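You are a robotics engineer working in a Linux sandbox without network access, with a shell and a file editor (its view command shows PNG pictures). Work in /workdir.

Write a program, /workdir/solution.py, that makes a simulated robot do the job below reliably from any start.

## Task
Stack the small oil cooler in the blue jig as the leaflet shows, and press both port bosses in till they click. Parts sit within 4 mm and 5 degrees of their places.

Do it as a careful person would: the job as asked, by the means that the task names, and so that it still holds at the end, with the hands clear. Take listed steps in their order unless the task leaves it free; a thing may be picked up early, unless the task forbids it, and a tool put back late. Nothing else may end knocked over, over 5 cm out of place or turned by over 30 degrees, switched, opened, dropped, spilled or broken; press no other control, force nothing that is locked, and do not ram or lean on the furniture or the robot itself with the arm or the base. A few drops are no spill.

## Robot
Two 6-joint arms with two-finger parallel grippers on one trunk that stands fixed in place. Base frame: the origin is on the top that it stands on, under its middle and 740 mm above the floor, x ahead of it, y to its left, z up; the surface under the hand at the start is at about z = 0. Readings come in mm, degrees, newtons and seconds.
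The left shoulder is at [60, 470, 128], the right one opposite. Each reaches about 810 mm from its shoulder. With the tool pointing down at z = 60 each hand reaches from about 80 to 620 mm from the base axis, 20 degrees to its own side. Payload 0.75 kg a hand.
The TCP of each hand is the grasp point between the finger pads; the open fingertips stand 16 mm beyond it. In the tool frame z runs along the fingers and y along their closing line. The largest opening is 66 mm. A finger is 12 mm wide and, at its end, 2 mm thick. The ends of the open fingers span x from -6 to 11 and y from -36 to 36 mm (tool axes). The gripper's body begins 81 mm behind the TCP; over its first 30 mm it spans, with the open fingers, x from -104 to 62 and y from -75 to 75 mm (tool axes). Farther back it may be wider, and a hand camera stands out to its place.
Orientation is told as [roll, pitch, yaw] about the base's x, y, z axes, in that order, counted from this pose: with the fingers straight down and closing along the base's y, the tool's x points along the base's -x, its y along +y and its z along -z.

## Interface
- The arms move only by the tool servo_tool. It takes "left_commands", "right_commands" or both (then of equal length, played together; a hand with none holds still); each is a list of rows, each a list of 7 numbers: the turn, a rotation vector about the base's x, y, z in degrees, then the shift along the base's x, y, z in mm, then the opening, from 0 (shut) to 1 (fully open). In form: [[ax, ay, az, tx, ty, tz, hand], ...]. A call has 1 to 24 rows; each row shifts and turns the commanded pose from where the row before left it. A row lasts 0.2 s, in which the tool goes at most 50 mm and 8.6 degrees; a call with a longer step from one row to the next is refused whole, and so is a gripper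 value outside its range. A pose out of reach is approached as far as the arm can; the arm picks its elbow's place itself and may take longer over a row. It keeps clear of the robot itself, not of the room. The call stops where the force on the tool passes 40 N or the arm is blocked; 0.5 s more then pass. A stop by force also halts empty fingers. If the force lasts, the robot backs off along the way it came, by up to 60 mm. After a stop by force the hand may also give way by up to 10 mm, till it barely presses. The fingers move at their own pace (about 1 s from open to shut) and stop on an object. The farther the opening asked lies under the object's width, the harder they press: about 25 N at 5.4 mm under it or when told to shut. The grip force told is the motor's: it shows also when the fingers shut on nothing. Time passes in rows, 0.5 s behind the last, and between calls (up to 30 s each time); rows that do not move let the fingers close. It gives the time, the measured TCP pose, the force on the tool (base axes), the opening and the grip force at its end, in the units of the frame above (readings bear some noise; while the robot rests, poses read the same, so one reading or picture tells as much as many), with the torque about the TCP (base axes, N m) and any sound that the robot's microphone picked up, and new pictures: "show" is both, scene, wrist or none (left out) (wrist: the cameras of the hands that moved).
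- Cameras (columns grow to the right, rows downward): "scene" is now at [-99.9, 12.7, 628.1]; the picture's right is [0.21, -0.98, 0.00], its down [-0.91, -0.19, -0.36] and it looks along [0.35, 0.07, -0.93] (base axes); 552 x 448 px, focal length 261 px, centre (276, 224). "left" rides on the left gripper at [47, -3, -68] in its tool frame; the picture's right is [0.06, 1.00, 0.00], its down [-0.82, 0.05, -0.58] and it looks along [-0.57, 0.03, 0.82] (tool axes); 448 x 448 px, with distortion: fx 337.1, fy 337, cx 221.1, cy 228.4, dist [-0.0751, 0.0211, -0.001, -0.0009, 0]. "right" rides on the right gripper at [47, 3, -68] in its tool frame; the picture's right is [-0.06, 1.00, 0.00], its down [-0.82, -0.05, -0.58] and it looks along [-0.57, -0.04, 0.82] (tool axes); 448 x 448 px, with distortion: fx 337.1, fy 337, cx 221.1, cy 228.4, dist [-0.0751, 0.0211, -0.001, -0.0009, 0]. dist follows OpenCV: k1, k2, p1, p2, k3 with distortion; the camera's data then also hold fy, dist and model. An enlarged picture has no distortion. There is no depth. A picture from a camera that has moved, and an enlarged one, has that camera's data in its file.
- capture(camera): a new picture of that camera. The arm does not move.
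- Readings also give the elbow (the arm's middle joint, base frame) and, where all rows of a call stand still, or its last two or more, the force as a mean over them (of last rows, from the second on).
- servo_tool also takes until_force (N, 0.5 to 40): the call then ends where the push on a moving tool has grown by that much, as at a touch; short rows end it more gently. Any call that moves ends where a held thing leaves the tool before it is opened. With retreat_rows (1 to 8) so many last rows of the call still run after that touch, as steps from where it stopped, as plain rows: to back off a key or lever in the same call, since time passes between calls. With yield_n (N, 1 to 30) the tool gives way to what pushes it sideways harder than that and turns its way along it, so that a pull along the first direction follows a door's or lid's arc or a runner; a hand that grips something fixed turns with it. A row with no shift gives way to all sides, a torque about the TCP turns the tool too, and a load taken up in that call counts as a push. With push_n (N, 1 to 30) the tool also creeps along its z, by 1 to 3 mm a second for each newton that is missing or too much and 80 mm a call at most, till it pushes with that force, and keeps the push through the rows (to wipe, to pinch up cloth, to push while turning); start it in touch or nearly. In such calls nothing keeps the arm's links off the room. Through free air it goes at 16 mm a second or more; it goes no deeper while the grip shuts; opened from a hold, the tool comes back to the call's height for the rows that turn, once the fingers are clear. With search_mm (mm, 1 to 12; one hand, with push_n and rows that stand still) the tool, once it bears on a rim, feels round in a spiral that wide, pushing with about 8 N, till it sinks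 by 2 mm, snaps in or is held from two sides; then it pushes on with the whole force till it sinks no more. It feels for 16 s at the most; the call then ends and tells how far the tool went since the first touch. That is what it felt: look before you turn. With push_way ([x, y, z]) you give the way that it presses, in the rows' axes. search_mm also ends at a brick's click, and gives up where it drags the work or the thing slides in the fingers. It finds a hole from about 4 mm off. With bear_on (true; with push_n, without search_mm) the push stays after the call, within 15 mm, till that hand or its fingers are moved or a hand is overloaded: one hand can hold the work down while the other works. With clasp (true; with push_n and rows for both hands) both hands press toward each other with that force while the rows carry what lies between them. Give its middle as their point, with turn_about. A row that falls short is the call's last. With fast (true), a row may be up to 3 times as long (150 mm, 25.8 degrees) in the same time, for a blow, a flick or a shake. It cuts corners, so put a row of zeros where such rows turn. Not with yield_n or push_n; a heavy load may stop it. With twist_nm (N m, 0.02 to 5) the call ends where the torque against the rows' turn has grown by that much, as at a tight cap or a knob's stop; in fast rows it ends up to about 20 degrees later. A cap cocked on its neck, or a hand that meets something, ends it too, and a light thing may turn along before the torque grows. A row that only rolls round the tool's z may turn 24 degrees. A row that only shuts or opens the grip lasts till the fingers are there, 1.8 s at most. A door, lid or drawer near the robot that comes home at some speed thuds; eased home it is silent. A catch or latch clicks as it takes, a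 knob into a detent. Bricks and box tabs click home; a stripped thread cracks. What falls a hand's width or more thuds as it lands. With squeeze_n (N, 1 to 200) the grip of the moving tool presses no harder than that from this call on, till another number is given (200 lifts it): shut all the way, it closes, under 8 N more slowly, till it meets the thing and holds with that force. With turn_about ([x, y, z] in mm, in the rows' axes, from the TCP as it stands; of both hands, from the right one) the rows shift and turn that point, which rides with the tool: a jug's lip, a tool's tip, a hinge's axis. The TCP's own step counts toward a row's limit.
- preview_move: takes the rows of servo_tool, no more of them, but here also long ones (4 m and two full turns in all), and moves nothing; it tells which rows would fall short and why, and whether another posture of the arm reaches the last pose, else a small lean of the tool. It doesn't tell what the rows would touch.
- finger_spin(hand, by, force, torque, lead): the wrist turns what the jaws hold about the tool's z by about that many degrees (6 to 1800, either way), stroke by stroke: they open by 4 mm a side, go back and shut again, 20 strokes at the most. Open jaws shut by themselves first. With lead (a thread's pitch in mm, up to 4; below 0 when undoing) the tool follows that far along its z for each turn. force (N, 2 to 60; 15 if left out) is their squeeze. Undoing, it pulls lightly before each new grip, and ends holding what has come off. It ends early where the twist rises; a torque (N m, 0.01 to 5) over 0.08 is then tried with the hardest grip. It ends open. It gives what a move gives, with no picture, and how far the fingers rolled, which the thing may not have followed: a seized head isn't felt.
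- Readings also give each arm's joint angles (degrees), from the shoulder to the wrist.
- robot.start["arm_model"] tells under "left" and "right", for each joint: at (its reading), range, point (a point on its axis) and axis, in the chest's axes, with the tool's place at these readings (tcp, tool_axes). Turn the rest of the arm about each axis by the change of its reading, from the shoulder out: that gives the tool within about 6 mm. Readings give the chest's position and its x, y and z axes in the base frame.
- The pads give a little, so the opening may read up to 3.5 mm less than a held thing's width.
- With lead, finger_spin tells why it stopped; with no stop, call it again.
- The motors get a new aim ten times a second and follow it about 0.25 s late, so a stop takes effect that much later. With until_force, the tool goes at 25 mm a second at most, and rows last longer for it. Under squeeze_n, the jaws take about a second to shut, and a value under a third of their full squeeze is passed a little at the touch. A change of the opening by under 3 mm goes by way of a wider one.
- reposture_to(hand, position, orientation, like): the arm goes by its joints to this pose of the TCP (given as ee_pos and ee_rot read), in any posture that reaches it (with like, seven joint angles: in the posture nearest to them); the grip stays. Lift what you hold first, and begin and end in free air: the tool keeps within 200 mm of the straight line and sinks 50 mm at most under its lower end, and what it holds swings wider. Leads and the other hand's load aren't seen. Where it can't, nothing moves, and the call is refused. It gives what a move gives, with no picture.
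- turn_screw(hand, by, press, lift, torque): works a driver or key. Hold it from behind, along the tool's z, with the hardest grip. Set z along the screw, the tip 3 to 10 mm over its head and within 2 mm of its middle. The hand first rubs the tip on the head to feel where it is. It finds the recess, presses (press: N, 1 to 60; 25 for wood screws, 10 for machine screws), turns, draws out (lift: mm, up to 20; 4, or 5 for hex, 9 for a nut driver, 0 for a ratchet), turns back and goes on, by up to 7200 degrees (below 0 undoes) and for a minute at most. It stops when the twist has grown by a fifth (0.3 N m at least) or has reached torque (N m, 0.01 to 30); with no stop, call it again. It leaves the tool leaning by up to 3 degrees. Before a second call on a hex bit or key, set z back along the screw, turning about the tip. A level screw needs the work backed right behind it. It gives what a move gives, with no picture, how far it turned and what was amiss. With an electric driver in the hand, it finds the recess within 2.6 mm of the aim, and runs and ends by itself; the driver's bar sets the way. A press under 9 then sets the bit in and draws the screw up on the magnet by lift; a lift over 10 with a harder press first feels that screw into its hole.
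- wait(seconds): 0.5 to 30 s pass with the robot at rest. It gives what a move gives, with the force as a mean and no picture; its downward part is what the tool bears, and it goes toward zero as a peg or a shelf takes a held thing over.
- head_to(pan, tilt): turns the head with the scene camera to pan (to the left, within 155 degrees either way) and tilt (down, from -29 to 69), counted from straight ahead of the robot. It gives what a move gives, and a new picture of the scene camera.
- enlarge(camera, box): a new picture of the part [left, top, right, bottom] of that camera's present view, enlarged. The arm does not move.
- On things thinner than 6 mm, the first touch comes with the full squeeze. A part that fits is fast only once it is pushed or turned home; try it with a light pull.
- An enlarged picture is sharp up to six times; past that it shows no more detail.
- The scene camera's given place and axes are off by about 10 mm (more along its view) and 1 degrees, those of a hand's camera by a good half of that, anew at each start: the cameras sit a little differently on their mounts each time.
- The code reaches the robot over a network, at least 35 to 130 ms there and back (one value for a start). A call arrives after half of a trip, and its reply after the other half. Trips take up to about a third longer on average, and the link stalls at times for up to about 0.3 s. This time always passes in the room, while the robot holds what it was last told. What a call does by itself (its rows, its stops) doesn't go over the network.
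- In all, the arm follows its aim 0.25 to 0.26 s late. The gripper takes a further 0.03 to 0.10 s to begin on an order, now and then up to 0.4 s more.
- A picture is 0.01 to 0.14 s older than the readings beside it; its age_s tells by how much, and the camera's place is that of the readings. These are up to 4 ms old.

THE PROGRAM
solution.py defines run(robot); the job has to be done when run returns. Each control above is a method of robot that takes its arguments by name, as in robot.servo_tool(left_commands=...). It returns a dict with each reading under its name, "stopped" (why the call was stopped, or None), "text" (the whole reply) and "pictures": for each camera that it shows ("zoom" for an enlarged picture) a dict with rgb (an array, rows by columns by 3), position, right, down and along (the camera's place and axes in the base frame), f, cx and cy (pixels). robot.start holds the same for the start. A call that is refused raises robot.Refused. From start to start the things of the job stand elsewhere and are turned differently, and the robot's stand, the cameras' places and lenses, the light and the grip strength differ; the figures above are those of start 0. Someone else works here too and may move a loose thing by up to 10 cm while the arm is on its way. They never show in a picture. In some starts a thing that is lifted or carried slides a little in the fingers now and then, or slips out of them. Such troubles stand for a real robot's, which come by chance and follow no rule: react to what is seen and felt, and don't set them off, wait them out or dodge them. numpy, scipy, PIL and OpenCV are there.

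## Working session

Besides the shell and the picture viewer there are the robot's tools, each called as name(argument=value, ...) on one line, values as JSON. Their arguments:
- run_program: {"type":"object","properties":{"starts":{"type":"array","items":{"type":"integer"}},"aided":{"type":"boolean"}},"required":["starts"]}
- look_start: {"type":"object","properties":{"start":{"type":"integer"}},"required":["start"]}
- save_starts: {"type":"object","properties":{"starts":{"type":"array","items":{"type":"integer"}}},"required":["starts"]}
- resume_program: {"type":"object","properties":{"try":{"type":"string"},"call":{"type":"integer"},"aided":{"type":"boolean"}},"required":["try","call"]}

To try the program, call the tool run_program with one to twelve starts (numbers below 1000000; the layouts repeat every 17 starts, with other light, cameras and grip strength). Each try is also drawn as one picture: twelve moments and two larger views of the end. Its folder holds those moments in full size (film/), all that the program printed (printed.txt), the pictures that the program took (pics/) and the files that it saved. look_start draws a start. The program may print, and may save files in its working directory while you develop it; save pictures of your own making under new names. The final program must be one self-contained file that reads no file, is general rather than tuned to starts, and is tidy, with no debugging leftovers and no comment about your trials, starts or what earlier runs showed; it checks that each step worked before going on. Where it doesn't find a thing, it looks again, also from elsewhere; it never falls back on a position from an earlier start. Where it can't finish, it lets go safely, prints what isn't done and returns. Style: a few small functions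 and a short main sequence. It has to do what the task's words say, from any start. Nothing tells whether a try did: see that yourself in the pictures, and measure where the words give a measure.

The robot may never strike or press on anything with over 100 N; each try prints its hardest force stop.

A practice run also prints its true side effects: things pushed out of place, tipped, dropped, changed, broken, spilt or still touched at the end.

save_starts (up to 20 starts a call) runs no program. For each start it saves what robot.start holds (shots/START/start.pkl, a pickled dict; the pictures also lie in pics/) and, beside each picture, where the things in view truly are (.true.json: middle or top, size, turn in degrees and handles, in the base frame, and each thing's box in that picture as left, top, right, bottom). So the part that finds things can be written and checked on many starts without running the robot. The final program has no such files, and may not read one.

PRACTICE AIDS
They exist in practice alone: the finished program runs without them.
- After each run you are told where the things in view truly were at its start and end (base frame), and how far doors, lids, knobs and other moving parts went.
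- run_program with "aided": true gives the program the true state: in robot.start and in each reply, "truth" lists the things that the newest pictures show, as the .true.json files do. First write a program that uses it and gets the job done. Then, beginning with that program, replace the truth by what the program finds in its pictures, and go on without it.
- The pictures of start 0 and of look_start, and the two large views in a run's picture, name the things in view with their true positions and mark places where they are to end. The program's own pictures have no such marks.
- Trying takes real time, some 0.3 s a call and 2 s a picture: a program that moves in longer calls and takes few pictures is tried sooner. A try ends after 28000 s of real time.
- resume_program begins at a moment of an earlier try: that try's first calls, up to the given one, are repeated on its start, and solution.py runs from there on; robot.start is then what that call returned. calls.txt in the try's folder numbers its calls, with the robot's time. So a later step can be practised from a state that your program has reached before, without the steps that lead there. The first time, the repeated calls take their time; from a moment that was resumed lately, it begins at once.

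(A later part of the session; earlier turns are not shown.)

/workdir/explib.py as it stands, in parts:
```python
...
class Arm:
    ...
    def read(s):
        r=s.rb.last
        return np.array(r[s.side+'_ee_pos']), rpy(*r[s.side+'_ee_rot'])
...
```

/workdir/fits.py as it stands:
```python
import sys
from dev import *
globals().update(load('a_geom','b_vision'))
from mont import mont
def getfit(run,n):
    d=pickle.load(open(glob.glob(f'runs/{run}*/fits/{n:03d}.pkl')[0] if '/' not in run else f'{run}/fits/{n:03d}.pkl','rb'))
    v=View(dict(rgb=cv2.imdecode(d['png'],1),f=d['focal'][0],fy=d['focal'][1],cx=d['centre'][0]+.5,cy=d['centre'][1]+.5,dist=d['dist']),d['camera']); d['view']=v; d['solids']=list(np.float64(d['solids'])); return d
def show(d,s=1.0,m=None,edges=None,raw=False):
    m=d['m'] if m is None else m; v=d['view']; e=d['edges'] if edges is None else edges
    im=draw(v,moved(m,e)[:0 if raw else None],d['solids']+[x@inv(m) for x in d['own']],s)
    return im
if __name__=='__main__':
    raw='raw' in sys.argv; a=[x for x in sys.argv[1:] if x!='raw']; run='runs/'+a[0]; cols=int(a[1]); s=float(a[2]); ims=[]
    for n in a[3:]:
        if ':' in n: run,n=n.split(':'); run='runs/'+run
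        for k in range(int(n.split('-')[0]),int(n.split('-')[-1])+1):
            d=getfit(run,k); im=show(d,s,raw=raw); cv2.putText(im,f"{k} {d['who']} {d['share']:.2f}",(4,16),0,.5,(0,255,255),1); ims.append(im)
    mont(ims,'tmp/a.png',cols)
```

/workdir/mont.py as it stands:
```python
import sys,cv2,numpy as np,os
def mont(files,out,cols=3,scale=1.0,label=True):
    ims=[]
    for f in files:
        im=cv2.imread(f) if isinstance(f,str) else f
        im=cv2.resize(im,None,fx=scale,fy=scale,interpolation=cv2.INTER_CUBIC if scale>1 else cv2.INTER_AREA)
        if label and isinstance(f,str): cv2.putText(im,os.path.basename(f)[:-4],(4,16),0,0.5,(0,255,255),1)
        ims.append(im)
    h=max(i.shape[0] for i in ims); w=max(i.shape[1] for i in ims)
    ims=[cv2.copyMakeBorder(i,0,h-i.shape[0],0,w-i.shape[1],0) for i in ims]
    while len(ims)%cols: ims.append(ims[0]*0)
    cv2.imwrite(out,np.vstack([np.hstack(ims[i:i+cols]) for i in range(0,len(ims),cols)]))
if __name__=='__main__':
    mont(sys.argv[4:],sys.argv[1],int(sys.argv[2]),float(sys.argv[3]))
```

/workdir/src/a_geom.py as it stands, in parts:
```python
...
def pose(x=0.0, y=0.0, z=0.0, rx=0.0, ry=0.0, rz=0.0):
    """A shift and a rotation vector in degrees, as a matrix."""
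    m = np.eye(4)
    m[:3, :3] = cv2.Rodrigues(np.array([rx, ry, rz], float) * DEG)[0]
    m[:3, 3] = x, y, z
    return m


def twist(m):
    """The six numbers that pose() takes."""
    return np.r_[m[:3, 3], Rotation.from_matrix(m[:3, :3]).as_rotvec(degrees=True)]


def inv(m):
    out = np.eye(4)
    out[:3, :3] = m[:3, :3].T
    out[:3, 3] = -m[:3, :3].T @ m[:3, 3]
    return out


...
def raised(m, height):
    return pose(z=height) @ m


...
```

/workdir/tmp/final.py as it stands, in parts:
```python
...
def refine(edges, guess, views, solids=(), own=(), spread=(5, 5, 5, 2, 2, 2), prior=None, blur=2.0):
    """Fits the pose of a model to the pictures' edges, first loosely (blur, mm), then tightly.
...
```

```bash
cd /workdir && cat src/f_hand.py src/d_arm.py && grep -v scan runs/044_start98/log.txt | sed -n 1,400p | cut -c1-220 | grep -n -B12 -A25 'trouble' | head -150
```

```text
# ---------------------------------------------------------------- a hand with its camera

TIP, PAD = np.array([3.0, 0, 16]), np.array([3.0, 0, 11])
BODY = np.vstack([cloud((-20, -7, 7, 20), np.linspace(-76, 76, 9), (-68, -100)),                # rail
                  cloud((30, 40, 51, 62), (-9, 9), (-72, -84, -95)),                            # camera
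                  cloud(np.linspace(-108, -50, 6), (-23, 0, 23), (-85, -110, -135)),            # housing opposite it
                  cloud((-35, 0, 35), (-35, 0, 35), np.linspace(-120, -240, 7))])               # wrist


def finger_edges(gap):
    """The fingers' outline as their camera sees it, in the tool's axes."""
    edges = []
    for s in (-1, 1):
        near, outer, far = np.array([(8, s * gap / 2, 16), (8, s * (gap / 2 + 1.5), 16), (-1.9, s * gap / 2, 16)])
        edges += [line(outer, outer + (5.15, s * 11.7, -26), (0, s, 1), DARK, 1.5),
                  line(far, far + (-9.45, s * 2.65, -26), (-1, 0, 0), DARK, 1.5), line(near, far, (0, 0, 1), DARK, 1)]
    return np.vstack(edges)


def finger_solids(gap):
    return [np.array([[0, 0, 1, -16.5], [0, 0, -1, -70], [1, 0, 0.3, -13.3], [-1, 0, 0.4, -8.9],
                      [0, -s, 0, gap / 2 - 0.3], [0, s, 0.5, -gap / 2 - 10]]) for s in (-1, 1)]


def body_solids(gap):
    return ([block(HERE, 46, 156, -102, -66), block(pose(50), 26, 22, -97, -70), block(pose(-64), 92, 50, -137, -83),
             block(HERE, 72, 72, -260, -100)] + [block(pose(y=s * (gap / 2 + 13)), 62, 24, -66, -33) for s in (-1, 1)])


def finger_points(gap):
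    g = gap / 2
    return np.vstack([cloud((-2, 8), (-g - 2, g + 2), [16]), cloud((-12, 0, 14), (-g - 14, -g - 2, g + 2, g + 14), [-10]),
                      cloud((-30, -15, 0, 15, 30), (-g - 23, -g - 3, g + 3, g + 23), (-35, -55))])


class Hand(Arm):
    """An arm with its camera's pose in the tool (eye) and the thing that it holds, at the pose hold in the tool."""

    def __init__(self, robot, side, wall):
        super().__init__(robot, side)
        self.lens, self.wall = View(robot.start["pictures"][side]), wall
        self.eye = inv(self.tool) @ self.lens.camera
        self.thing, self.hold, self.place, self.fixes, self.parked = None, None, None, {}, False

    @property
    def load(self):
        """The pose of the held thing."""
        return self.tool @ self.hold

    def grips(self, thing):
        return abs(self.gap - thing.shape.size[1] + 1) < 4

    def lens_at(self, tool):
        """The camera as it would be aimed from a pose of the tool."""
        self.lens.camera = tool @ self.eye
        return self.lens

    def view(self, points=None):
        """A picture of the hand's camera, enlarged to some points if these are given."""
        lens = self.lens_at(self.tool)
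        if points is None:
            return View(self.robot.capture(camera=self.side)["pictures"][self.side], lens.camera)
        return View(self.robot.enlarge(camera=self.side, box=lens.box(points))["pictures"]["zoom"], lens.camera)

    def solids(self, whole=False):
        """The fingers, or the whole gripper, as things that hide others."""
        gap, back = self.gap + (2 if self.thing else 0), inv(self.tool)
        return [s @ back for s in finger_solids(gap) + (body_solids(gap) if whole else [])]

    def find_fingers(self):
        """Measures where the camera sits on the gripper, from the open fingers in its picture."""
        view, edges = self.view(), finger_edges(self.gap)
        view.camera = self.eye
        fits = [refine(edges, pose(*start), [view], spread=(8, 8, 8, 0.3, 0.3, 0.3), prior=HERE, blur=3)
                for start in cloud((-6, 0, 6), (-6, 0, 6), (-6, 6))]
        m, share, _ = max(fits, key=lambda found: found[1])
        if share > 0.75:
            self.eye = inv(m) @ self.eye
        return share > 0.75

    def work_at(self, place):
        """Takes up the corrections and the sag that were last found at this place; tells whether there are any."""
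        self.place = place
        if place in self.fixes:
            self.shift, self.bias, self.friction[:, 0] = self.fixes[place]
        return place in self.fixes

    def correct(self, seen, truth):
        super().correct(seen, truth)
        self.fixes[self.place] = self.shift, self.bias, self.friction[:, 0].copy()

    def outside(self):
        """Points on the gripper and on what it holds, in the tool's axes."""
        if not self.thing:
            return np.vstack([BODY, finger_points(self.opening)])
        return np.vstack([BODY, finger_points(self.gap), apply(self.hold, self.thing.shape.corners)])


# ---------------------------------------------------------------- an arm with soft, sticky joints

JOINTS = [0, 1, 3, 4, 5, 6]
FULL_GAP = 66.0
DOWN = np.diag([-1.0, 1, -1, 1])
BAND = np.array([0.13, 1.05, 0.35, 0.14, 0.22, 0.17])       # degrees that friction holds each joint back
SCATTER = np.array([0.04, 0.1, 0.1, 0.07, 0.1, 0.1])        # degrees by which a small step of each joint may miss


class Trouble(Exception):
    """A step that did not work out."""


def between(a, b, share):
    """The pose part of the way from a to b, on a straight line."""
    step = share * offset(a, b)
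    m = pose(0, 0, 0, *step[3:]) @ a
    m[:3, 3] = a[:3, 3] + step[:3]
    return m


def offset(a, b):
    """The shift and the turn, in the base's axes, that take pose a to pose b."""
    return np.r_[b[:3, 3] - a[:3, 3], twist(b @ inv(a))[3:]]


class Arm:
    """Moves the true tool, which lies off the read one by a shift and by a bias of the wrist's joints."""

    def __init__(self, robot, side):
        self.robot, self.side = robot, side
        model = robot.start["arm_model"][side]
        chest = frame(robot.start["chest position"], *robot.start["chest axes"])
        self.zero, self.limits = np.array(model["at"])[JOINTS], np.array(model["range"])[JOINTS].T
        self.points = apply(chest, model["point"])[JOINTS]
        self.axes = unit(np.array(model["axis"])[JOINTS] @ chest[:3, :3].T)
        self.home = chest @ frame(model["tcp"], *model["tool_axes"])
        self.shift, self.bias, self.opening, self.sounds = np.zeros(3), np.zeros(6), FULL_GAP, ""
        self.friction = np.c_[np.zeros(6), BAND]
        self.doubt = np.array([np.diag([0.3, 0.12 * band]) ** 2 for band in BAND])
        self.note(robot.start)
        self.aim = self.forward(self.joints)[0]

    def forward(self, joints):
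        """The read pose of the tool, and its shift and turn per degree of each joint."""
        m, axes, points = np.eye(4), [], []
        for axis, point, angle in zip(self.axes, self.points, joints - self.zero):
            axes.append(m[:3, :3] @ axis)
            points.append(apply(m, point))
            turn = pose(0, 0, 0, *(angle * axis))
            turn[:3, 3] = point - turn[:3, :3] @ point
            m = m @ turn
        m = m @ self.home
        return m, np.vstack([np.cross(axes, m[:3, 3] - points).T * DEG, np.transpose(axes)])

    def inverse(self, target, joints):
        for _ in range(20):
            m, jacobian = self.forward(joints)
            step = np.linalg.solve(jacobian, offset(m, target))
            joints = joints + step * min(1, 25 / max(abs(step).max(), 1e-9))
            if abs(step).max() < 0.02:
                return joints
        raise Trouble(f"the {self.side} arm does not reach")

    def tool_at(self, joints):
        return pose(*self.shift) @ self.forward(joints + self.bias)[0]

    def joints_for(self, target, near=None):
        """The read joint angles that put the true tool at a pose, with the elbow up."""
        if near is None:
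            wrist = apply(target, (0, 0, -200)) - self.points[0]
            heading, sense = np.arctan2(wrist[1], wrist[0]) / DEG, np.sign(self.axes[0, 2])
            near = np.array([sense * heading, 0, 80, 0, 90, sense * (heading - yaw_of(target @ DOWN))])
            return (self.joints_for(target, near) + 180) % 360 - 180
        return self.inverse(pose(*-self.shift) @ target, near + self.bias) - self.bias

    @property
    def tool(self):
        return self.tool_at(self.joints)

    def correct(self, seen, truth):
        """Learns that something fixed to the hand, or seen by it, is at truth and not at seen."""
        wanted = truth @ inv(seen) @ self.tool
        for _ in range(3):
            m, jacobian = self.forward(self.joints + self.bias)
            self.bias = self.bias + np.r_[0, 0, 0, np.linalg.solve(jacobian[3:, 3:], offset(m, wanted)[3:])]
        self.shift = self.shift + offset(self.tool, wanted)[:3]

    def note(self, reply):
        read = pose(*reply[self.side + "_ee_pos"])
        read[:3, :3] = Rotation.from_euler("xyz", reply[self.side + "_ee_rot"], degrees=True).as_matrix()
        self.reply, self.gap = reply, reply[self.side + "_finger_gap"]
        self.joints = self.inverse(read @ DOWN, np.array(reply[self.side + "_joint angles"])[JOINTS])

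    def row(self, step):
        return [*map(float, np.roll(step, 3)), float(self.opening / FULL_GAP)]

    def play(self, aims, **options):
        """Sends the motors through these aims; tells whether they ran to the end."""
        rows = []
        for aim in aims:
            step = offset(self.aim, aim)
            parts = int(max(np.linalg.norm(step[:3]) / 49, np.linalg.norm(step[3:]) / 8.5)) + 1
            rows += [self.row(step / parts)] * parts
            self.aim = aim
        for i in range(0, len(rows), 24):
            self.note(self.robot.servo_tool(**{self.side + "_commands": rows[i:i + 24]}, **options))
            self.sounds += str(self.reply.get("heard", ""))
            if self.reply["stopped"] or "out of reach" in self.reply["text"]:
                self.aim = self.forward(self.joints)[0]
                self.doubt[:, 0, 0] += 0.5
                return False
        return True

    def drive(self, track, free=True):
        """Runs through joint angles, each joint led by its friction, and takes most of the lead off at the end."""
        sag, band = self.friction.T
        before, aims, way, travel = self.joints, [], np.zeros(6), 0
        for joints in track:
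            step = joints - before
            turned = np.where(abs(step) > 0.004, np.sign(step), way)
            if not aims and turned[:3].any():
                aims.append(before + sag + band * turned)
            way, before, travel = turned, joints, travel + abs(step).max()
            aims.append(joints + sag + band * way)
        aims += [aims[-1], before + sag + 0.4 * band * way]
        if not self.play([self.forward(aim)[0] for aim in aims]):
            raise Trouble(f"the {self.side} arm did not get there: {self.reply['stopped'] or 'out of reach'}")
        if free:
            self.learn(before - self.joints, way, travel)

    def learn(self, lag, way, travel):
        """Updates each moved joint's sag and friction from how far it fell short."""
        self.doubt[:, 0, 0] += (SCATTER * min(0.8 + 0.1 * travel, 4)) ** 2
        for j in np.flatnonzero(way):
            row = np.array([1, way[j]])
            gain = self.doubt[j] @ row / (row @ self.doubt[j] @ row + SCATTER[j] ** 2)
            self.friction[j] += gain * np.clip(lag[j], -1, 1)
            self.doubt[j] += np.diag([0, (0.01 * BAND[j]) ** 2]) - np.outer(gain, row @ self.doubt[j])

    def straight(self, target, speed, joints=None):
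        """The joint angles, a row apart, along a straight line to a true pose; speed is in mm/s."""
        track = [self.joints if joints is None else joints]
        start = self.tool_at(track[0])
        step = offset(start, target)
        rows = int(5 * max(np.linalg.norm(step[:3]), 5 * np.linalg.norm(step[3:])) / speed) + 1
        for share in np.linspace(0, 1, rows + 1)[1:]:
            track.append(self.joints_for(between(start, target, share), track[-1]))
        return track[1:]

    def follow(self, track, free=True):
        """Drives along a track, easing into its end."""
        last = track[-1] - (track[-2] if len(track) > 1 else self.joints)
        if abs(last).max() > 0.7:
            track = track[:-1] + [track[-1] - share * last for share in (0.35, 0.1, 0)]
        self.drive(track, free)

    def move(self, target, speed=120, free=True):
        self.follow(self.straight(target, speed), free)

    def approach(self, target, speed, free=True):
        """Moves toward a possible touch; close to its base, where the arm is stiff, it goes slower."""
        reach = np.linalg.norm((self.tool[:3, 3] - self.points[0])[:2])
        self.move(target, min(speed, reach ** 2 / 1300), free)

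    def settle(self, target, point=(0, 0, 0), allowed=(0.6, 0.6, 1.5, 0.7, 0.7, 0.7), tries=6):
        """Nudges the fewest joints till a point of the tool is within the allowed shift and turn of its place."""
        for _ in range(tries):
            tool, jacobian = self.tool, self.forward(self.joints + self.bias)[1]
            error = offset(tool @ pose(*point), target @ pose(*point)) / allowed
            if abs(error).max() < 1:
                break
            jacobian[:3] += np.cross(jacobian[3:].T * DEG, tool[:3, :3] @ point).T
            jacobian /= np.array(allowed)[:, None]
            steps = [used * (np.linalg.pinv(jacobian * used) @ error) for used in itertools.product((0, 1), repeat=6)]
            self.drive([self.joints + min(steps, key=lambda step: np.sum((error - jacobian @ step) ** 2)
                                          + np.sum((jacobian * SCATTER * (step != 0)) ** 2))])

    def grip(self, opening):
        self.opening = opening
        self.play([self.aim])
158-304   fit087 fit_group 0.56 [ 0.2 -0.2  0.4  0.1  0.1 -0.1] [0.4 0.4 0.4 0.3 0.3 0.3]
159-305   fit088 measure 0.0 [0. 0. 0. 0. 0. 0.] [0.7 0.7 0.6 0.4 0.5 0.6]
160-305 hover t 379.6 gap 34.6 F [-0.1, -1.9, -0.8] err [-0.4  0.9 -0.5  0.1 -0.3  0.1] fix [9.  5.8 2.2] [2.4 1.2 1.6] 
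161-306 lowered 8.0 t 381.8 gap 34.6 F [-0.2, 2.0, -0.7] err [-0.7  0.6  6.8  0.   0.   0. ] fix [9.  5.8 2.2] [2.4 1.2 1.6] 
162-307 lowered -2 t 383.8 gap 34.6 F [-0.2, 0.6, 5.5] err [ 0.2  0.6  0.7  0.1 -0.4  0. ] fix [9.  5.8 2.2] [2.4 1.2 1.6] 
163-312   fit089 shows 0.89 [-1.9 -0.   0.  -0.   0.7 -0. ] [0.7 1.1 0.5 0.5 0.4 0.7]
164-312 tube 4 placed 1 [-1.9 -0.   0.  -0.   0.7 -0. ]
165-312 checkpoint 7
166-314 == side plate 1 right 30.0 [ 0.  0. 76.] 0 180 151.99999999999997
167-320   fit090 visit 0.67 [ -1.2  -2.6   1.8 -15.5  -0.4  -0.1] 
168-320   fit091 fit_group 0.38 [ 0.2  0.2 -1.  -0.2  0.2 -0. ] [0.5 1.4 1.1 0.7 0.4 0.2]
169-324   fit092 fit_group 0.29 [-1.6 -8.   2.9 -2.  -1.9 -0. ] [2.1 0.7 2.2 0.5 0.6 0.3]
170:324 !! trouble the right hand does not see the tube rack where it was
171-333 stances [91. 78. 55. 59.]
172-334 stances [84. 50. 48. 59.]
173-334 recovered [array([  88.5, -291.7,   35.8]), array([ -38.5, -219.3,   90. ]), array([-18.4, 291.7,  -0.6]), array([-69.3, 118.1,  -0. ])]
174-336 == side plate 1 right 10.0 [ 0.  0. 76.] 0 180 151.99999999999997
175-341   fit093 fit_group 0.33 [ 2.6 -4.9 -3.7 -1.9  0.3 -2.1] [0.9 0.5 1.4 0.4 0.4 0.2]
176:341 !! trouble the right hand does not see the tube rack where it was
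177-350 stances [91. 78. 56. 59.]
178-351 stances [85. 50. 48. 60.]
179-351 recovered [array([  88.5, -291.7,   35.9]), array([ -38.5, -219.3,   90. ]), array([-18.4, 291.7,  -0.4]), array([-69.3, 118.2,  -0. ])]
180-353 == side plate 1 right 20.0 [ 0.  0. 76.] 0 180 151.99999999999997
181-358   fit094 fit_group 0.31 [-0.2 -5.7 -1.3 -1.6 -0.1 -1.1] [1.4 0.6 1.8 0.4 0.6 0.3]
182:358 !! trouble the right hand does not see the tube rack where it was
183-367 stances [91. 78. 55. 59.]
184-368 stances [85. 50. 48. 59.]
185-368 recovered [array([  88.5, -291.7,   35.9]), array([ -38.5, -219.3,   90. ]), array([-18.4, 291.7,  -0.4]), array([-69.3, 118.2,  -0. ])]
186-370 == side plate 1 right 0.0 [ 0.  0. 76.] 0 180 151.99999999999997
187-375   fit095 fit_group 0.36 [-5.8 -4.5 -4.6 -1.6  0.7 -2.8] [0.4 0.5 0.9 0.4 0.2 0.2]
188-379 !! stopped in row 4 (right hand): the force on the tool passed its limit at 42 N (the readings are from after the stop); the commanded pose is now the measured one
189:379 !! trouble the right arm did not get there: stopped in row 4 (right hand): the force on the tool passed its limit at 42 N (the readings are from after the stop); the commanded pose is now the measured one
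190-388 stances [91. 78. 54. 59.]
191-389 stances [83. 49. 49. 60.]
192-389 recovered [array([  88.5, -291.7,   35.8]), array([ -38.5, -219.3,   90. ]), array([-18.4, 291.7,  -0.5]), array([-69.3, 118.1,  -0. ])]
193-391 == side plate 1 right -10.0 [ 0.  0. 76.] 0 180 151.99999999999997
194-396   fit096 fit_group 0.44 [-7.4  1.1  3.3 -0.7 -0.3  2.7] [0.4 0.5 1.8 0.4 0.4 0.8]
195-406 !! stopped in row 4 (right hand): the force on the tool passed its limit at 45 N (the readings are from after the stop); the commanded pose is now the measured one
196:406 !! trouble the right arm did not get there: stopped in row 4 (right hand): the force on the tool passed its limit at 45 N (the readings are from after the stop); the commanded pose is now the measured one
197-414 cpu 85
```

```bash
cd /workdir && cat src/e_find.py && cat dg.sh ed.py && ls tmp | head -100
```

```text
# ---------------------------------------------------------------- finding things

def level(m, z=0.0):
    return pose(m[0, 3], m[1, 3], z, rz=yaw_of(m))


def locate(shape, guess, views, span, turn, solids=(), spread=(3, 1, 1), cell=1.5, count=2, lifts=(0,)):
    """The best fit (share, pose) of a shape within span (mm) and turn (degrees) of a guess."""
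    z = shape.edges[:, 2].mean()
    reach = np.hypot(*abs(shape.edges[:, :2]).max(0))
    step = min(8, 1.5 * cell / reach / DEG)
    turns = step * np.arange(-round(turn / step), round(turn / step) + 1) if len(shape.turns) > 1 else [0]
    fits = []
    for lift in lifts:
        start = pose(z=lift) @ guess
        plan = Plan(views, start[:2, 3], span + reach + np.ptp(shape.edges[:, 2]) + 5, start[2, 3] + z, cell, solids)
        fits += plan.search(shape.edges, start, span, turns, shape.solids, count, 6)

    def worth(found):
        return found[0] - 0.006 * max(0, np.linalg.norm((found[1] - guess)[:2, 3]) - 25)

    return max((refine(shape.edges, start, views, solids, shape.solids, (9, 9, *spread, 4), blur=1.6 * cell)[1::-1]
                for _, start in sorted(fits, key=worth, reverse=True)[:count + 1]), key=worth)


def scan(shape, views, solids):
    """The likeliest places (share, pose) of a shape anywhere on the table."""
    low = shape.edges[shape.edges[:, 2] < 56]
    reach, found, starts = np.hypot(*shape.size[:2]) / 2, [], []
    for middle in itertools.product((300, 560) if shape is LEAFLET else (40, 300), (-390, -130, 130, 390)):
        plan = Plan(views, middle, 160 + reach, low[:, 2].mean(), 3 if reach > 50 else 1.5, solids)
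        found += plan.search(low, pose(*middle), 135, shape.turns, shape.solids, 3, 25)
    for _, m in sorted(found, key=lambda fit: -fit[0]):
        if all(np.linalg.norm(m[:3, 3] - other[:3, 3]) > 22 for other in starts):
            starts.append(m)
    fits = [locate(shape, m, views, 22, 4, solids, (8, 1.5, 1.5), count=1) for m in starts[:7]]
    seen = [len(views[-1].sight(moved(m, shape.edges), solids)[0]) / len(shape.edges) for _, m in fits]
    return [(share * min(1, part / 0.4), m) for (share, m), part in zip(fits, seen)]


def is_tipped(m):
    return m[2, 2] < 0.9


def thinned(edges, flat):
    """Leaves out the samples that crowd on others where they show."""
    kept = []
    for i, point in enumerate(flat):
        if (np.linalg.norm(flat[kept] - point, axis=1) > 1.6).all():
            kept.append(i)
    return edges[kept]


def locate_boss(view, middle, stance, solids, turns=(0,)):
    """The best fit (share, level pose under it) of a boss in a stance, within 35 mm of a point."""
    plan, own = Plan([view], middle, 70, 14, 1.0, solids), [s @ inv(stance) for s in BOSS.solids]

    def outline(m):
        edges = moved(stance, BOSS.outline(apply(inv(m @ stance), plan.eye)))
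        edges = edges[~hidden(edges[:, :3], apply(inv(m), plan.eye), own)]
        return thinned(edges, plan.onto(apply(m, edges[:, :3])))

    def weight(m):
        """Less for a boss that is partly hidden, or that is no greyer than what is around it."""
        inside = apply(m @ stance, np.vstack([circle(0, 0, z, 9.7, n=12)[:, :3] for z in (9, 15, 21)]))
        around = apply(m, circle(0, 0, 14, 26)[:, :3])
        seen = len(view.sight(moved(m, outline(m)), solids)[0]) / len(outline(m))
        return seen * (1 if view.tint(inside) < 0.7 * view.tint(around) else 0.6)

    starts = [start for m in (pose(*middle[:2], rz=turn) for turn in turns)
              for start in plan.search(outline(m), m, 35, [0], own, 1 if len(turns) > 1 else 8, 6)]
    starts = sorted(starts, key=lambda start: -start[0] * weight(start[1]))[:4]
    fits = [refine(outline(m), m, [view], solids, own, (4, 4, 6, 1, 1, 8)) for _, m in starts]
    return max(((share * weight(m), m) for m, share, _ in fits), key=lambda found: found[0])


def overlap(shape, m, other, n):
    """Whether the middle strip of one footprint runs into another footprint."""
    strip = np.outer(np.linspace(-0.25, 0.25, 7), (shape.size[0], 0, 0))
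    return (abs(apply(inv(level(n)) @ level(m), strip)[:, :2]) < other.size[:2] / 2).all(1).any()
#!/bin/bash
# dg.sh run : one line per part
python3 /workdir/dg.py "$@"
def sub(f,a,b,n=1):
    p='/workdir/src/'+f; s=open(p).read(); assert a in s,(f,a); open(p,'w').write(s.replace(a,b,n))
def swap(f,name,new):
    """replace a def (top-level or method) by new text"""
    import re
    p='/workdir/src/'+f; s=open(p).read()
    m=re.search(r'^( *)def '+name+r'\(',s,re.M); assert m,(f,name); ind=len(m.group(1))
    lines=s[m.start():].split('\n'); k=1
    while k<len(lines) and (not lines[k].strip() or len(lines[k])-len(lines[k].lstrip())>ind): k+=1
    while not lines[k-1].strip(): k-=1
    open(p,'w').write(s[:m.start()]+'\n'.join(([new.strip('\n')] if new.strip() else [])+lines[k if new.strip() else k+(1 if ind else 2):]))
a.png
an1.py
an2.py
an3.py
an4.py
an5.py
an6.py
an7.py
an8.py
b.png
bl.py
bs.py
bundle.pkl
bundle.py
c.png
cal.py
calls.py
cam1.pkl
ck.py
e.py
ends.py
ends2.py
fd.py
fd2.py
final.py
final_041.py
fing.py
fs.py
fs2.py
ft.py
ft2.py
jg.py
k.py
l.txt
la.py
lay.py
lf.py
ln.py
ly.py
ly2.py
mc.py
mc1.pkl
mc2.pkl
mc2.py
mc3.py
o1
o1.txt
o2
o2.txt
off.py
p1.txt
p2.txt
pk.py
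pl.py
pl1.txt
pl2.py
pl2.txt
sag.pkl
sag.py
sag2.py
sag3.py
sag4.py
sc.npy
sc.py
sc2.py
st.py
st2.py
stances.pkl
sv.pkl
sv.py
t.py
t10.py
t11.py
t12.py
t3.py
t7.py
t8.py
t9.py
unused.py
v.py
vs.py
w.py
```

```bash
cd /workdir && python3 fits.py 044_start98 3 1 90-92; grep -h -E ' visit ' runs/04[0234]_start*/log.txt runs/03[5-9]_start*/log.txt | awk '{$1="";$2="";print}' | python3 -c "
import sys,re,numpy as np
R=[]
for l in sys.stdin:
    v=[float(x) for x in re.findall(r'-?\d+\.?\d*',l)]
    R.append(v[:7])
R=np.array(R); print(len(R))
np.set_printoptions(precision=2,suppress=True,linewidth=160)
print(np.percentile(abs(R),[50,90,99,100],axis=0))
t=np.hypot(R[:,4],R[:,5]); print(R[np.argsort(-t)[:20]])
"
```

```text
610
[[ 0.88  2.8   3.    2.    0.5   0.5   0.2 ]
 [ 0.93 11.02 11.61 10.3   2.21  1.8   2.1 ]
 [ 0.93 23.2  26.89 15.85  4.67  2.6   4.49]
 [ 0.94 38.7  53.3  18.6  15.5   3.7   5.2 ]]
[[  0.67  -1.2   -2.6    1.8  -15.5   -0.4   -0.1 ]
 [  0.86  11.    53.2    0.2    8.1   -2.4   -2.1 ]
 [  0.85  11.4   53.3    0.4    8.    -2.5   -2.1 ]
 [  0.82   3.3   33.7   -3.3    7.4   -2.9   -1.2 ]
 [  0.82   3.7   46.7   -1.     7.4   -1.8   -2.  ]
 [  0.79   1.6   32.1   -3.6    7.2   -2.4   -0.9 ]
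 [  0.87 -18.   -17.7    3.3   -4.7    0.1    2.8 ]
 [  0.83   3.6  -14.9    3.    -4.4    0.4    2.  ]
 [  0.88  11.5  -13.1    2.8   -4.4    0.2    2.1 ]
 [  0.82  19.9   -4.2    3.    -3.5   -2.6   -2.9 ]
 [  0.82   3.2  -14.3    2.5   -4.2    0.4    1.8 ]
 [  0.81  22.6   16.7   -0.4   -3.7   -1.9   -1.4 ]
 [  0.85  16.8   -5.2    3.3   -3.8   -1.6   -1.6 ]
 [  0.82  18.7  -18.2    2.7   -4.1    0.2    0.6 ]
 [  0.84  10.4  -16.7    1.8   -4.1   -0.1    0.7 ]
 [  0.8   -1.7  -10.     2.4   -4.    -0.8    2.2 ]
 [  0.88   7.    19.8   -1.     3.4   -2.     4.5 ]
 [  0.77  18.6   12.5    5.3    3.5   -1.8   -0.3 ]
 [  0.82   0.8   -6.7    1.2   -3.9    0.3    2.2 ]
 [  0.83 -14.7    4.3    3.3   -1.1    3.7   -1.3 ]]
```

View /workdir/tmp/a.png

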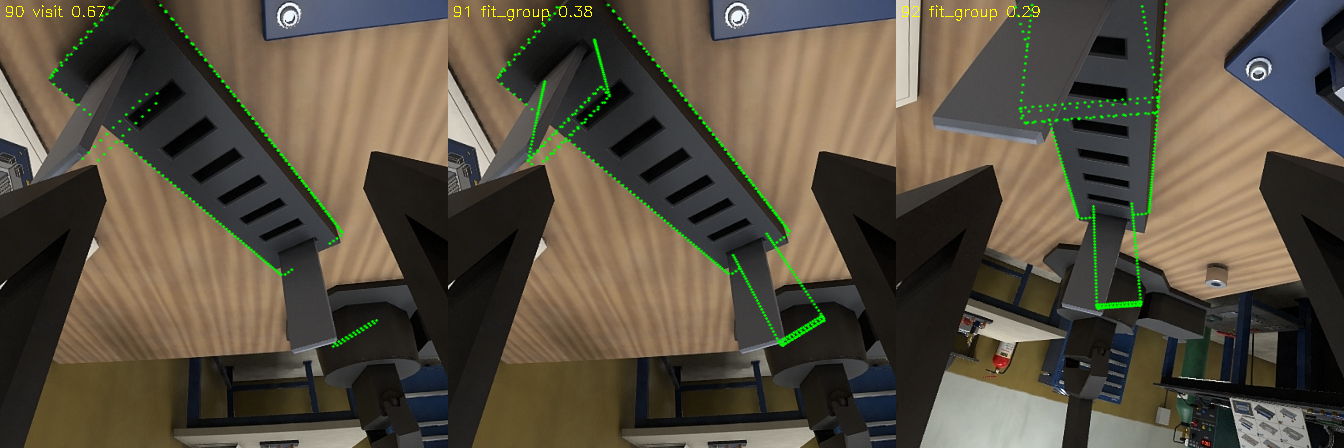

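```bash
cd /workdir && cat src/b_vision.py && cat fits.py tmp/off.py && grep -n "def joined" -A14 src/c_parts.py
```

```text
# ---------------------------------------------------------------- outlines and their fit to pictures

# What a picture does on crossing an edge outward, as a direction in Lab colour; ANY takes every contrast.
ANY, DARK, LIGHT = (0, 0, 0), (1, 0, 0), (-1, 0, 0)
GREY, YELLOW, BROWN = (0, 0.4, 1.6), (-0.4, 0, -0.9), (-0.4, -1, 0.3)
ALIKE = 12      # so many samples of an outline err alike


def line(a, b, out=(0, 0, 0), cue=ANY, step=3.0, trim=1.0):
    """Samples of an edge; each row holds a point, the tangent, the outward side and the colour cue."""
    a, b = np.array(a, float), np.array(b, float)
    length = np.linalg.norm(b - a)
    n = max(1, round((length - 2 * trim) / step))
    along = trim + (np.arange(n) + 0.5) / n * (length - 2 * trim)
    tangent = (b - a) / length
    return np.c_[a + along[:, None] * tangent, np.tile(np.r_[tangent, out, cue], (n, 1))]


def rectangle(x, y, z, length, width, cue=ANY, step=3.0, trim=1.0):
    a, b = length / 2, width / 2
    return np.vstack([line((x - a, y + s * b, z), (x + a, y + s * b, z), (0, s, 0), cue, step, trim) for s in (-1, 1)]
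                     + [line((x + s * a, y - b, z), (x + s * a, y + b, z), (s, 0, 0), cue, step, trim) for s in (-1, 1)])


def uprights(length, width, z0, z1, cue=ANY, step=3.0):
    return np.vstack([line((s * length / 2, t * width / 2, z0), (s * length / 2, t * width / 2, z1), (s, t, 0), cue, step)
                      for s in (-1, 1) for t in (-1, 1)])


def circle(x, y, z, radius, cue=ANY, n=24):
    a = np.arange(n) * 2 * np.pi / n
    out = np.c_[np.cos(a), np.sin(a), 0 * a]
    return np.c_[out * radius + (x, y, z), np.cross((0, 0, 1), out), out, np.tile(cue, (n, 1))]


def moved(m, edges):
    r = m[:3, :3].T
    return np.c_[apply(m, edges[:, :3]), edges[:, 3:6] @ r, edges[:, 6:9] @ r, edges[:, 9:]]


def block(m, length, width, z0, z1):
    """A box as six planes (n, d); inside, n.p + d is negative."""
    planes = np.array([[1, 0, 0, -length / 2], [-1, 0, 0, -length / 2], [0, 1, 0, -width / 2],
                       [0, -1, 0, -width / 2], [0, 0, 1, -z1], [0, 0, -1, z0]], float)
    return planes @ inv(m)


def hidden(points, eye, solids):
    """Which points lie behind one of the convex solids."""
    if not len(solids):
        return np.zeros(len(points), bool)
    planes = np.array(solids)
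    start = planes[..., :3] @ points.T + planes[..., 3:]
    rate = (planes[..., :3] @ eye + planes[..., 3])[..., None] - start
    t = -start / np.where(abs(rate) < 1e-9, 1e-9, rate)
    enter = np.where(rate < 0, t, 0).max(1).clip(0)
    leave = np.where(rate >= 0, t, 1).min(1).clip(None, 1)
    return (enter < leave).any(0)


class View:
    """A picture with its lens, its camera's pose and its colour gradients."""

    def __init__(self, picture, camera=None):
        self.rgb = picture["rgb"]
        self.camera = camera if camera is not None else frame(
            picture["position"], picture["right"], picture["down"], picture["along"])
        self.focal = np.array([picture["f"], picture.get("fy", picture["f"])])
        self.centre = np.array([picture["cx"], picture["cy"]]) - 0.5
        self.dist = np.array(picture.get("dist", np.zeros(5)), float)
        self.size = np.array(self.rgb.shape[1::-1])
        lab = cv2.cvtColor(self.rgb.astype("f4") / 255, cv2.COLOR_RGB2Lab)
        self.lab = lab * np.float32([2.0, 2.5, 2.5])
        smooth = cv2.GaussianBlur(self.lab, (0, 0), 0.8)
        self.slopes = [cv2.Scharr(smooth, cv2.CV_32F, *d, scale=1 / 32) for d in ((1, 0), (0, 1))]

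    def project(self, points):
        local = (points - self.camera[:3, 3]) @ self.camera[:3, :3]
        xy = (local[..., :2] / np.maximum(local[..., 2:], 1.0)).clip(-3, 3)
        if self.dist.any():
            k1, k2, p1, p2, k3 = self.dist
            x, y, r2 = xy[..., :1], xy[..., 1:], (xy ** 2).sum(-1, keepdims=True).clip(None, 1.5)
            xy = xy * (1 + r2 * (k1 + r2 * (k2 + r2 * k3))) + 2 * (p2 * x + p1 * y) * xy + r2 * (p2, p1)
        return xy * self.focal + self.centre

    def inside(self, pixels, margin=3):
        return ((pixels > margin) & (pixels < self.size - 1 - margin)).all(-1)

    def box(self, points):
        """The part of the picture, in its own proportions, that holds the points."""
        pixels = self.project(np.array(points, float))
        half = self.size / 2 * np.clip((np.ptp(pixels, axis=0) / self.size).max(), 1 / 6, 1)
        middle = np.clip((pixels.min(0) + pixels.max(0)) / 2, half, self.size - half)
        return [int(round(v)) for v in (*(middle - half), *(middle + half))]

    def scale(self, point):
        """Pixels per millimetre at a point."""
        return self.focal[0] / max((point - self.camera[:3, 3]) @ self.camera[:3, 2], 1.0)

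    def tint(self, points):
        """How far from grey the picture is at most of some points."""
        light, a, b = cv2.remap(self.lab, self.project(points).astype("f4")[None], None, cv2.INTER_LINEAR)[0].T
        return np.median(np.hypot(a, b) / (light + 32))

    def sight(self, edges, solids, margin=3):
        """The visible samples of the edges, their pixels and their outward normals in the picture."""
        pixels = self.project(edges[:, :3])
        keep = self.inside(pixels, margin)
        keep[keep] = ~hidden(edges[keep, :3], self.camera[:3, 3], solids)
        edges, pixels = edges[keep], pixels[keep]
        normal = unit(self.project(edges[:, :3] + 0.1 * edges[:, 3:6]) - pixels)[:, ::-1] * (1, -1)
        side = ((self.project(edges[:, :3] + 0.1 * edges[:, 6:9]) - pixels) * normal).sum(1)
        return edges, pixels, normal * np.where(side < 0, -1, 1)[:, None]

    def contrast(self, pixels, normal, cue):
        """How clearly (0 to 1) an edge of that direction and cue runs through each pixel; pixels is N x K x 2."""
        gx, gy = (cv2.remap(g, pixels.astype("f4"), None, cv2.INTER_LINEAR) for g in self.slopes)
        nx, ny = (normal[:, i, None, None].astype("f4") for i in (0, 1))
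        across, along = gx * nx + gy * ny, gy * nx - gx * ny
        size = np.sqrt(np.einsum("nkc,nkc->nk", across, across))
        cued = np.einsum("nkc,nc->nk", across, cue.astype("f4"))
        strength = np.where(cue.any(1)[:, None], cued, size) - 0.7 * np.sqrt(np.einsum("nkc,nkc->nk", along, along))
        strength = (strength - 0.7).clip(0)
        return strength / (strength + 6)

    def peaks(self, pixels, normal, cue, reach):
        """Offsets and clarities of the five clearest edges across each sample."""
        steps = np.arange(-int(reach) - 4, int(reach) + 5)
        c = self.contrast(pixels[:, None] + steps[:, None] * normal[:, None], normal, cue)
        left, mid, right = c[:, :-2], c[:, 1:-1], c[:, 2:]
        clarity = mid * ((mid > left) & (mid >= right))
        offset = steps[1:-1] + 0.5 * (right - left) / np.maximum(2 * mid - left - right, 1e-6)
        best = np.argsort(-clarity, 1)[:, :5]
        return np.take_along_axis(offset, best, 1).clip(-999, 999), np.take_along_axis(clarity, best, 1)


def matches(view, edges, solids, blur):
    """For the visible samples: their points, normals, offsets to the picture's edges, and weights."""
    edges, pixels, normal = view.sight(edges, solids)
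    if not len(edges):
        return None
    offset, clarity = view.peaks(pixels, normal, edges[:, 9:], 2.5 * blur)
    odds = clarity ** 2 * np.exp(-0.5 * (offset / blur) ** 2)
    total = odds.sum(1)
    return edges[:, :3], normal, (odds * offset).sum(1) / (total + 1e-9), total / (total + 0.04)


def refine(edges, guess, views, solids=(), own=(), spread=(5, 5, 5, 2, 2, 2), prior=None, blur=2.0):
    """Fits the pose of a model to the pictures' edges, first loosely (blur, mm), then tightly.

    spread is how far the pose may be from the prior, in the model's axes; own are the model's solids, which move
    with it. Gives the pose, the share of the visible outline that was found, and the pose's covariance.
    """
    prior = guess if prior is None else prior
    stiffness = np.linalg.inv(covariance(spread))
    for width in np.r_[np.geomspace(blur, 0.25, 7), 0.25, 0.25]:
        hessian, gradient, weights = stiffness.copy(), stiffness @ twist(inv(guess) @ prior), []
        placed, blocking = moved(guess, edges), list(solids) + [s @ inv(guess) for s in own]
        for view in views:
            sigma = max(0.9, width * view.scale(placed[:, :3].mean(0)))
            found = matches(view, placed, blocking, sigma)
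            if found is None:
                continue
            points, normal, offset, weight = found
            pixels = view.project(points)
            pull = np.stack([((view.project(points + 0.01 * axis) - pixels) * normal).sum(1) * 100
                             for axis in guess[:3, :3].T], 1)
            jacobian = np.c_[pull, np.cross(apply(inv(guess), points), pull) * DEG]
            weighted = jacobian.T * weight / (1.5 * sigma) ** 2
            hessian += weighted @ jacobian
            gradient += weighted @ offset
            weights.extend(weight)
        guess = guess @ pose(*np.linalg.solve(hessian, gradient))
    share = np.mean(weights) if len(weights) >= 8 else 0.0
    return guess, share, np.linalg.inv(stiffness + (hessian - stiffness) / ALIKE)


def covariance(spread):
    return spread if np.ndim(spread) == 2 else np.diag(np.square(np.array(spread, float)))


def fit(edges, guess, view, solids, own, spread):
    """Like refine, from as many starts as the spread calls for."""
    spread = covariance(spread)
    sizes, ways = np.linalg.eigh(spread[:3, :3])
    shifts = cloud(*[(0, -1.4 * s, 1.4 * s) if s > 2.4 else [0] for s in np.sqrt(sizes)]) @ ways.T
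    shifts = shifts[abs(shifts @ unit((guess[:3, 3] - view.camera[:3, 3]) @ guess[:3, :3])).argsort()][:13]
    turns = cloud(*[s * np.arange(-2, 3) if s > 4 else [0] for s in np.sqrt(np.diag(spread)[3:])])

    def worth(found):
        change = twist(inv(guess) @ found[0])
        return found[1] - 0.01 * change @ np.linalg.solve(spread, change)

    blur = np.sqrt(sizes[-1]).clip(1.2, 2.5)
    m, share, doubt = max((refine(edges, guess @ pose(*shift, *turn), [view], solids, own, spread, guess, blur)
                           for shift in shifts for turn in turns), key=worth)
    change = twist(inv(guess) @ m)
    return guess @ pose(*(change - (1 - 1 / ALIKE) * doubt @ np.linalg.solve(spread, change))), share, doubt


class Plan:
    """A level patch at height z as the views show it from above, for trying a model at every place in it."""

    def __init__(self, views, middle, half, z, cell, solids=()):
        self.z, self.cell, self.eye, self.maps, self.layers = z, cell, views[0].camera[:3, 3], {}, []
        self.half = np.int32(np.ceil(np.ones(2) * half / cell))
        self.middle = np.array(middle[:2], float)
        x, y = np.meshgrid(*(m + cell * np.arange(-h, h + 1) for m, h in zip(self.middle, self.half)), indexing="ij")
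        points = np.dstack([x, y, np.full_like(x, z)])
        free = ~hidden(points[::4, ::4].reshape(-1, 3), self.eye, solids).reshape(x[::4, ::4].shape)
        free = cv2.resize(cv2.erode(np.uint8(free), None), x.shape[::-1]) > 0
        for view in views:
            pixels = view.project(points).astype("f4")
            source = cv2.GaussianBlur(view.lab, (0, 0), max(0.4, 0.4 * cell * view.scale(np.r_[self.middle, z])))
            lab = cv2.remap(source, pixels, None, cv2.INTER_LINEAR, borderMode=cv2.BORDER_REPLICATE)
            slopes = [cv2.Scharr(lab, cv2.CV_32F, *d, scale=1 / 32) for d in ((0, 1), (1, 0))]
            self.layers.append((*slopes, view.inside(pixels) & free))

    def contrast(self, cue, sector):
        sector %= 16 if any(cue) else 8
        if (cue, sector) not in self.maps:
            c, s = np.float32(np.cos(sector * np.pi / 8)), np.float32(np.sin(sector * np.pi / 8))
            best = 0
            for gx, gy, seen in self.layers:
                across, along = gx * c + gy * s, gy * c - gx * s
                size = across @ np.float32(cue) if any(cue) else np.sqrt(np.einsum("ijc,ijc->ij", across, across))
                size = (size - 0.7 * np.sqrt(np.einsum("ijc,ijc->ij", along, along)) - 1).clip(0) * seen
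                best = np.maximum(best, size / (size + 6))
            self.maps[cue, sector] = cv2.GaussianBlur(cv2.dilate(best, None), (0, 0), 0.7)
        return self.maps[cue, sector]

    def search(self, edges, guess, span, turns, own=(), count=4, apart=8.0):
        """The best few (score, pose) within span of the guess, which stands at the patch's middle."""
        span = np.int32(np.ones(2) * span / self.cell)
        scores = np.zeros((len(turns), *(2 * span + 1)), "f4")
        for score, turn in zip(scores, turns):
            m = guess @ pose(rz=turn)
            placed = moved(m, edges)
            placed = placed[~hidden(placed[:, :3], self.eye, [s @ inv(m) for s in own])]
            flat, ahead, aside = (self.onto(placed[:, :3] + 0.1 * d) for d in (0, placed[:, 3:6], placed[:, 6:9]))
            normal = unit(ahead - flat)[:, ::-1] * (1, -1)
            normal *= np.where(((aside - flat) * normal).sum(1) < 0, -1, 1)[:, None]
            sectors = np.int32(np.round(np.arctan2(normal[:, 1], normal[:, 0]) * 8 / np.pi))
            corners = np.int32(np.round((flat - self.middle) / self.cell)) + self.half - span
            for (i, j), sector, cue in zip(corners, sectors, placed[:, 9:]):
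                if min(i, j) >= 0 and i <= 2 * (self.half - span)[0] and j <= 2 * (self.half - span)[1]:
                    score += self.contrast(tuple(cue), sector)[i:i + score.shape[0], j:j + score.shape[1]]
            score /= max(len(placed), 1)
        top, found, r = scores.max(0), [], int(apart / self.cell)
        for _ in range(count):
            i, j = np.unravel_index(top.argmax(), top.shape)
            shift = (np.array([i, j]) - span) * self.cell
            found.append((top[i, j], pose(*shift) @ guess @ pose(rz=turns[scores[:, i, j].argmax()])))
            top[max(0, i - r):i + r + 1, max(0, j - r):j + r + 1] = 0
        return found

    def onto(self, points):
        ray = points - self.eye
        return self.eye[:2] + ray[:, :2] * ((self.z - self.eye[2]) / np.minimum(ray[:, 2:], -1))
import sys
from dev import *
globals().update(load('a_geom','b_vision'))
from mont import mont
def getfit(run,n):
    d=pickle.load(open(glob.glob(f'runs/{run}*/fits/{n:03d}.pkl')[0] if '/' not in run else f'{run}/fits/{n:03d}.pkl','rb'))
    v=View(dict(rgb=cv2.imdecode(d['png'],1),f=d['focal'][0],fy=d['focal'][1],cx=d['centre'][0]+.5,cy=d['centre'][1]+.5,dist=d['dist']),d['camera']); d['view']=v; d['solids']=list(np.float64(d['solids'])); return d
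def show(d,s=1.0,m=None,edges=None,raw=False):
    m=d['m'] if m is None else m; v=d['view']; e=d['edges'] if edges is None else edges
    im=draw(v,moved(m,e)[:0 if raw else None],d['solids']+[x@inv(m) for x in d['own']],s)
    return im
if __name__=='__main__':
    raw='raw' in sys.argv; a=[x for x in sys.argv[1:] if x!='raw']; run='runs/'+a[0]; cols=int(a[1]); s=float(a[2]); ims=[]
    for n in a[3:]:
        if ':' in n: run,n=n.split(':'); run='runs/'+run
        for k in range(int(n.split('-')[0]),int(n.split('-')[-1])+1):
            d=getfit(run,k); im=show(d,s,raw=raw); cv2.putText(im,f"{k} {d['who']} {d['share']:.2f}",(4,16),0,.5,(0,255,255),1); ims.append(im)
    mont(ims,'tmp/a.png',cols)
import sys; sys.path.insert(0,'/workdir')
import pickle,glob,numpy as np
np.set_printoptions(precision=1,suppress=True,linewidth=200)
src=''.join(open(p).read() for p in sorted(glob.glob('/workdir/src/[a-w]_*.py')))
exec(compile(src,'sol','exec'),globals())
class RB:
    def preview_move(s,**k): return {'text':'ok'}
_rb=RB()
class _U(pickle.Unpickler):
    def persistent_load(s,k): return _rb if k=='robot' else globals()[k]
def restore(run,tag): return _U(open(f'/workdir/runs/{run}/state/{tag}.pkl','rb')).load()
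def note(*a): print(*a)
def dbg(*a): pass
_restore=restore
def restore(run,tag):
    b,h=_restore(run,tag)
    for t in b.things: t.__dict__.setdefault('tried',[])
    for x in h: x.fixes={k:(*v,np.zeros(6))[:3] for k,v in x.fixes.items()}
    return b,h
162:def joined(base, items):
163-    """A shape with further (shape, pose) standing in it."""
164-    size = np.r_[base.size[:2], max([base.size[2]] + [m[2, 3] + shape.size[2] for shape, m in items])]
165-    return Shape(size, [base.edges] + [moved(m, shape.edges) for shape, m in items],
166-                 base.solids + [s @ inv(m) for shape, m in items for s in shape.solids], base.turns)
```

```bash
cd /workdir && cat > tmp/v2.py <<'E'
import sys; sys.path.insert(0,'/workdir')
exec(open('/workdir/tmp/off.py').read())
import fits as F
from mont import mont
d=F.getfit('044_start98',90); v=d['view']; v.__class__=View
print(twist(d['guess']), d['extra'])
ims=[]
for rx in (-8,-4,0,4,8):
  for blur in (2.4,):
    about=raised(d['m'],0)
    m0=d['m']@pose(z=25)@pose(rx=15.5+rx)@pose(z=-25)
    m,s,_=refine(d['edges'],m0,[v],d['solids'],d['own'],(9,9,8,3,3,4),blur=blur)
    print(rx,round(s,2),twist(inv(d['guess'])@m))
    ims.append(F.show(d,1,m))
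ims.append(F.show(d,1,d['guess']))
mont(ims,'tmp/a.png',3)
E
python3 tmp/v2.py
```

```text
[208.9  156.94   0.     0.     0.   119.91] (55, 8, ((8, 3, 3),), {'lifts': (-12, 0, 12)})
-8 0.67 [ -1.18  -2.62   1.84 -15.63  -0.43  -0.09]
-4 0.67 [ -1.2   -2.61   1.82 -15.54  -0.4   -0.09]
0 0.67 [ -1.21  -2.59   1.8  -15.46  -0.39  -0.1 ]
4 0.68 [ -1.78  -2.53   1.89 -15.38   0.87  -0.41]
8 0.67 [ -1.26  -2.61   1.64 -15.32  -0.32  -0.12]
```

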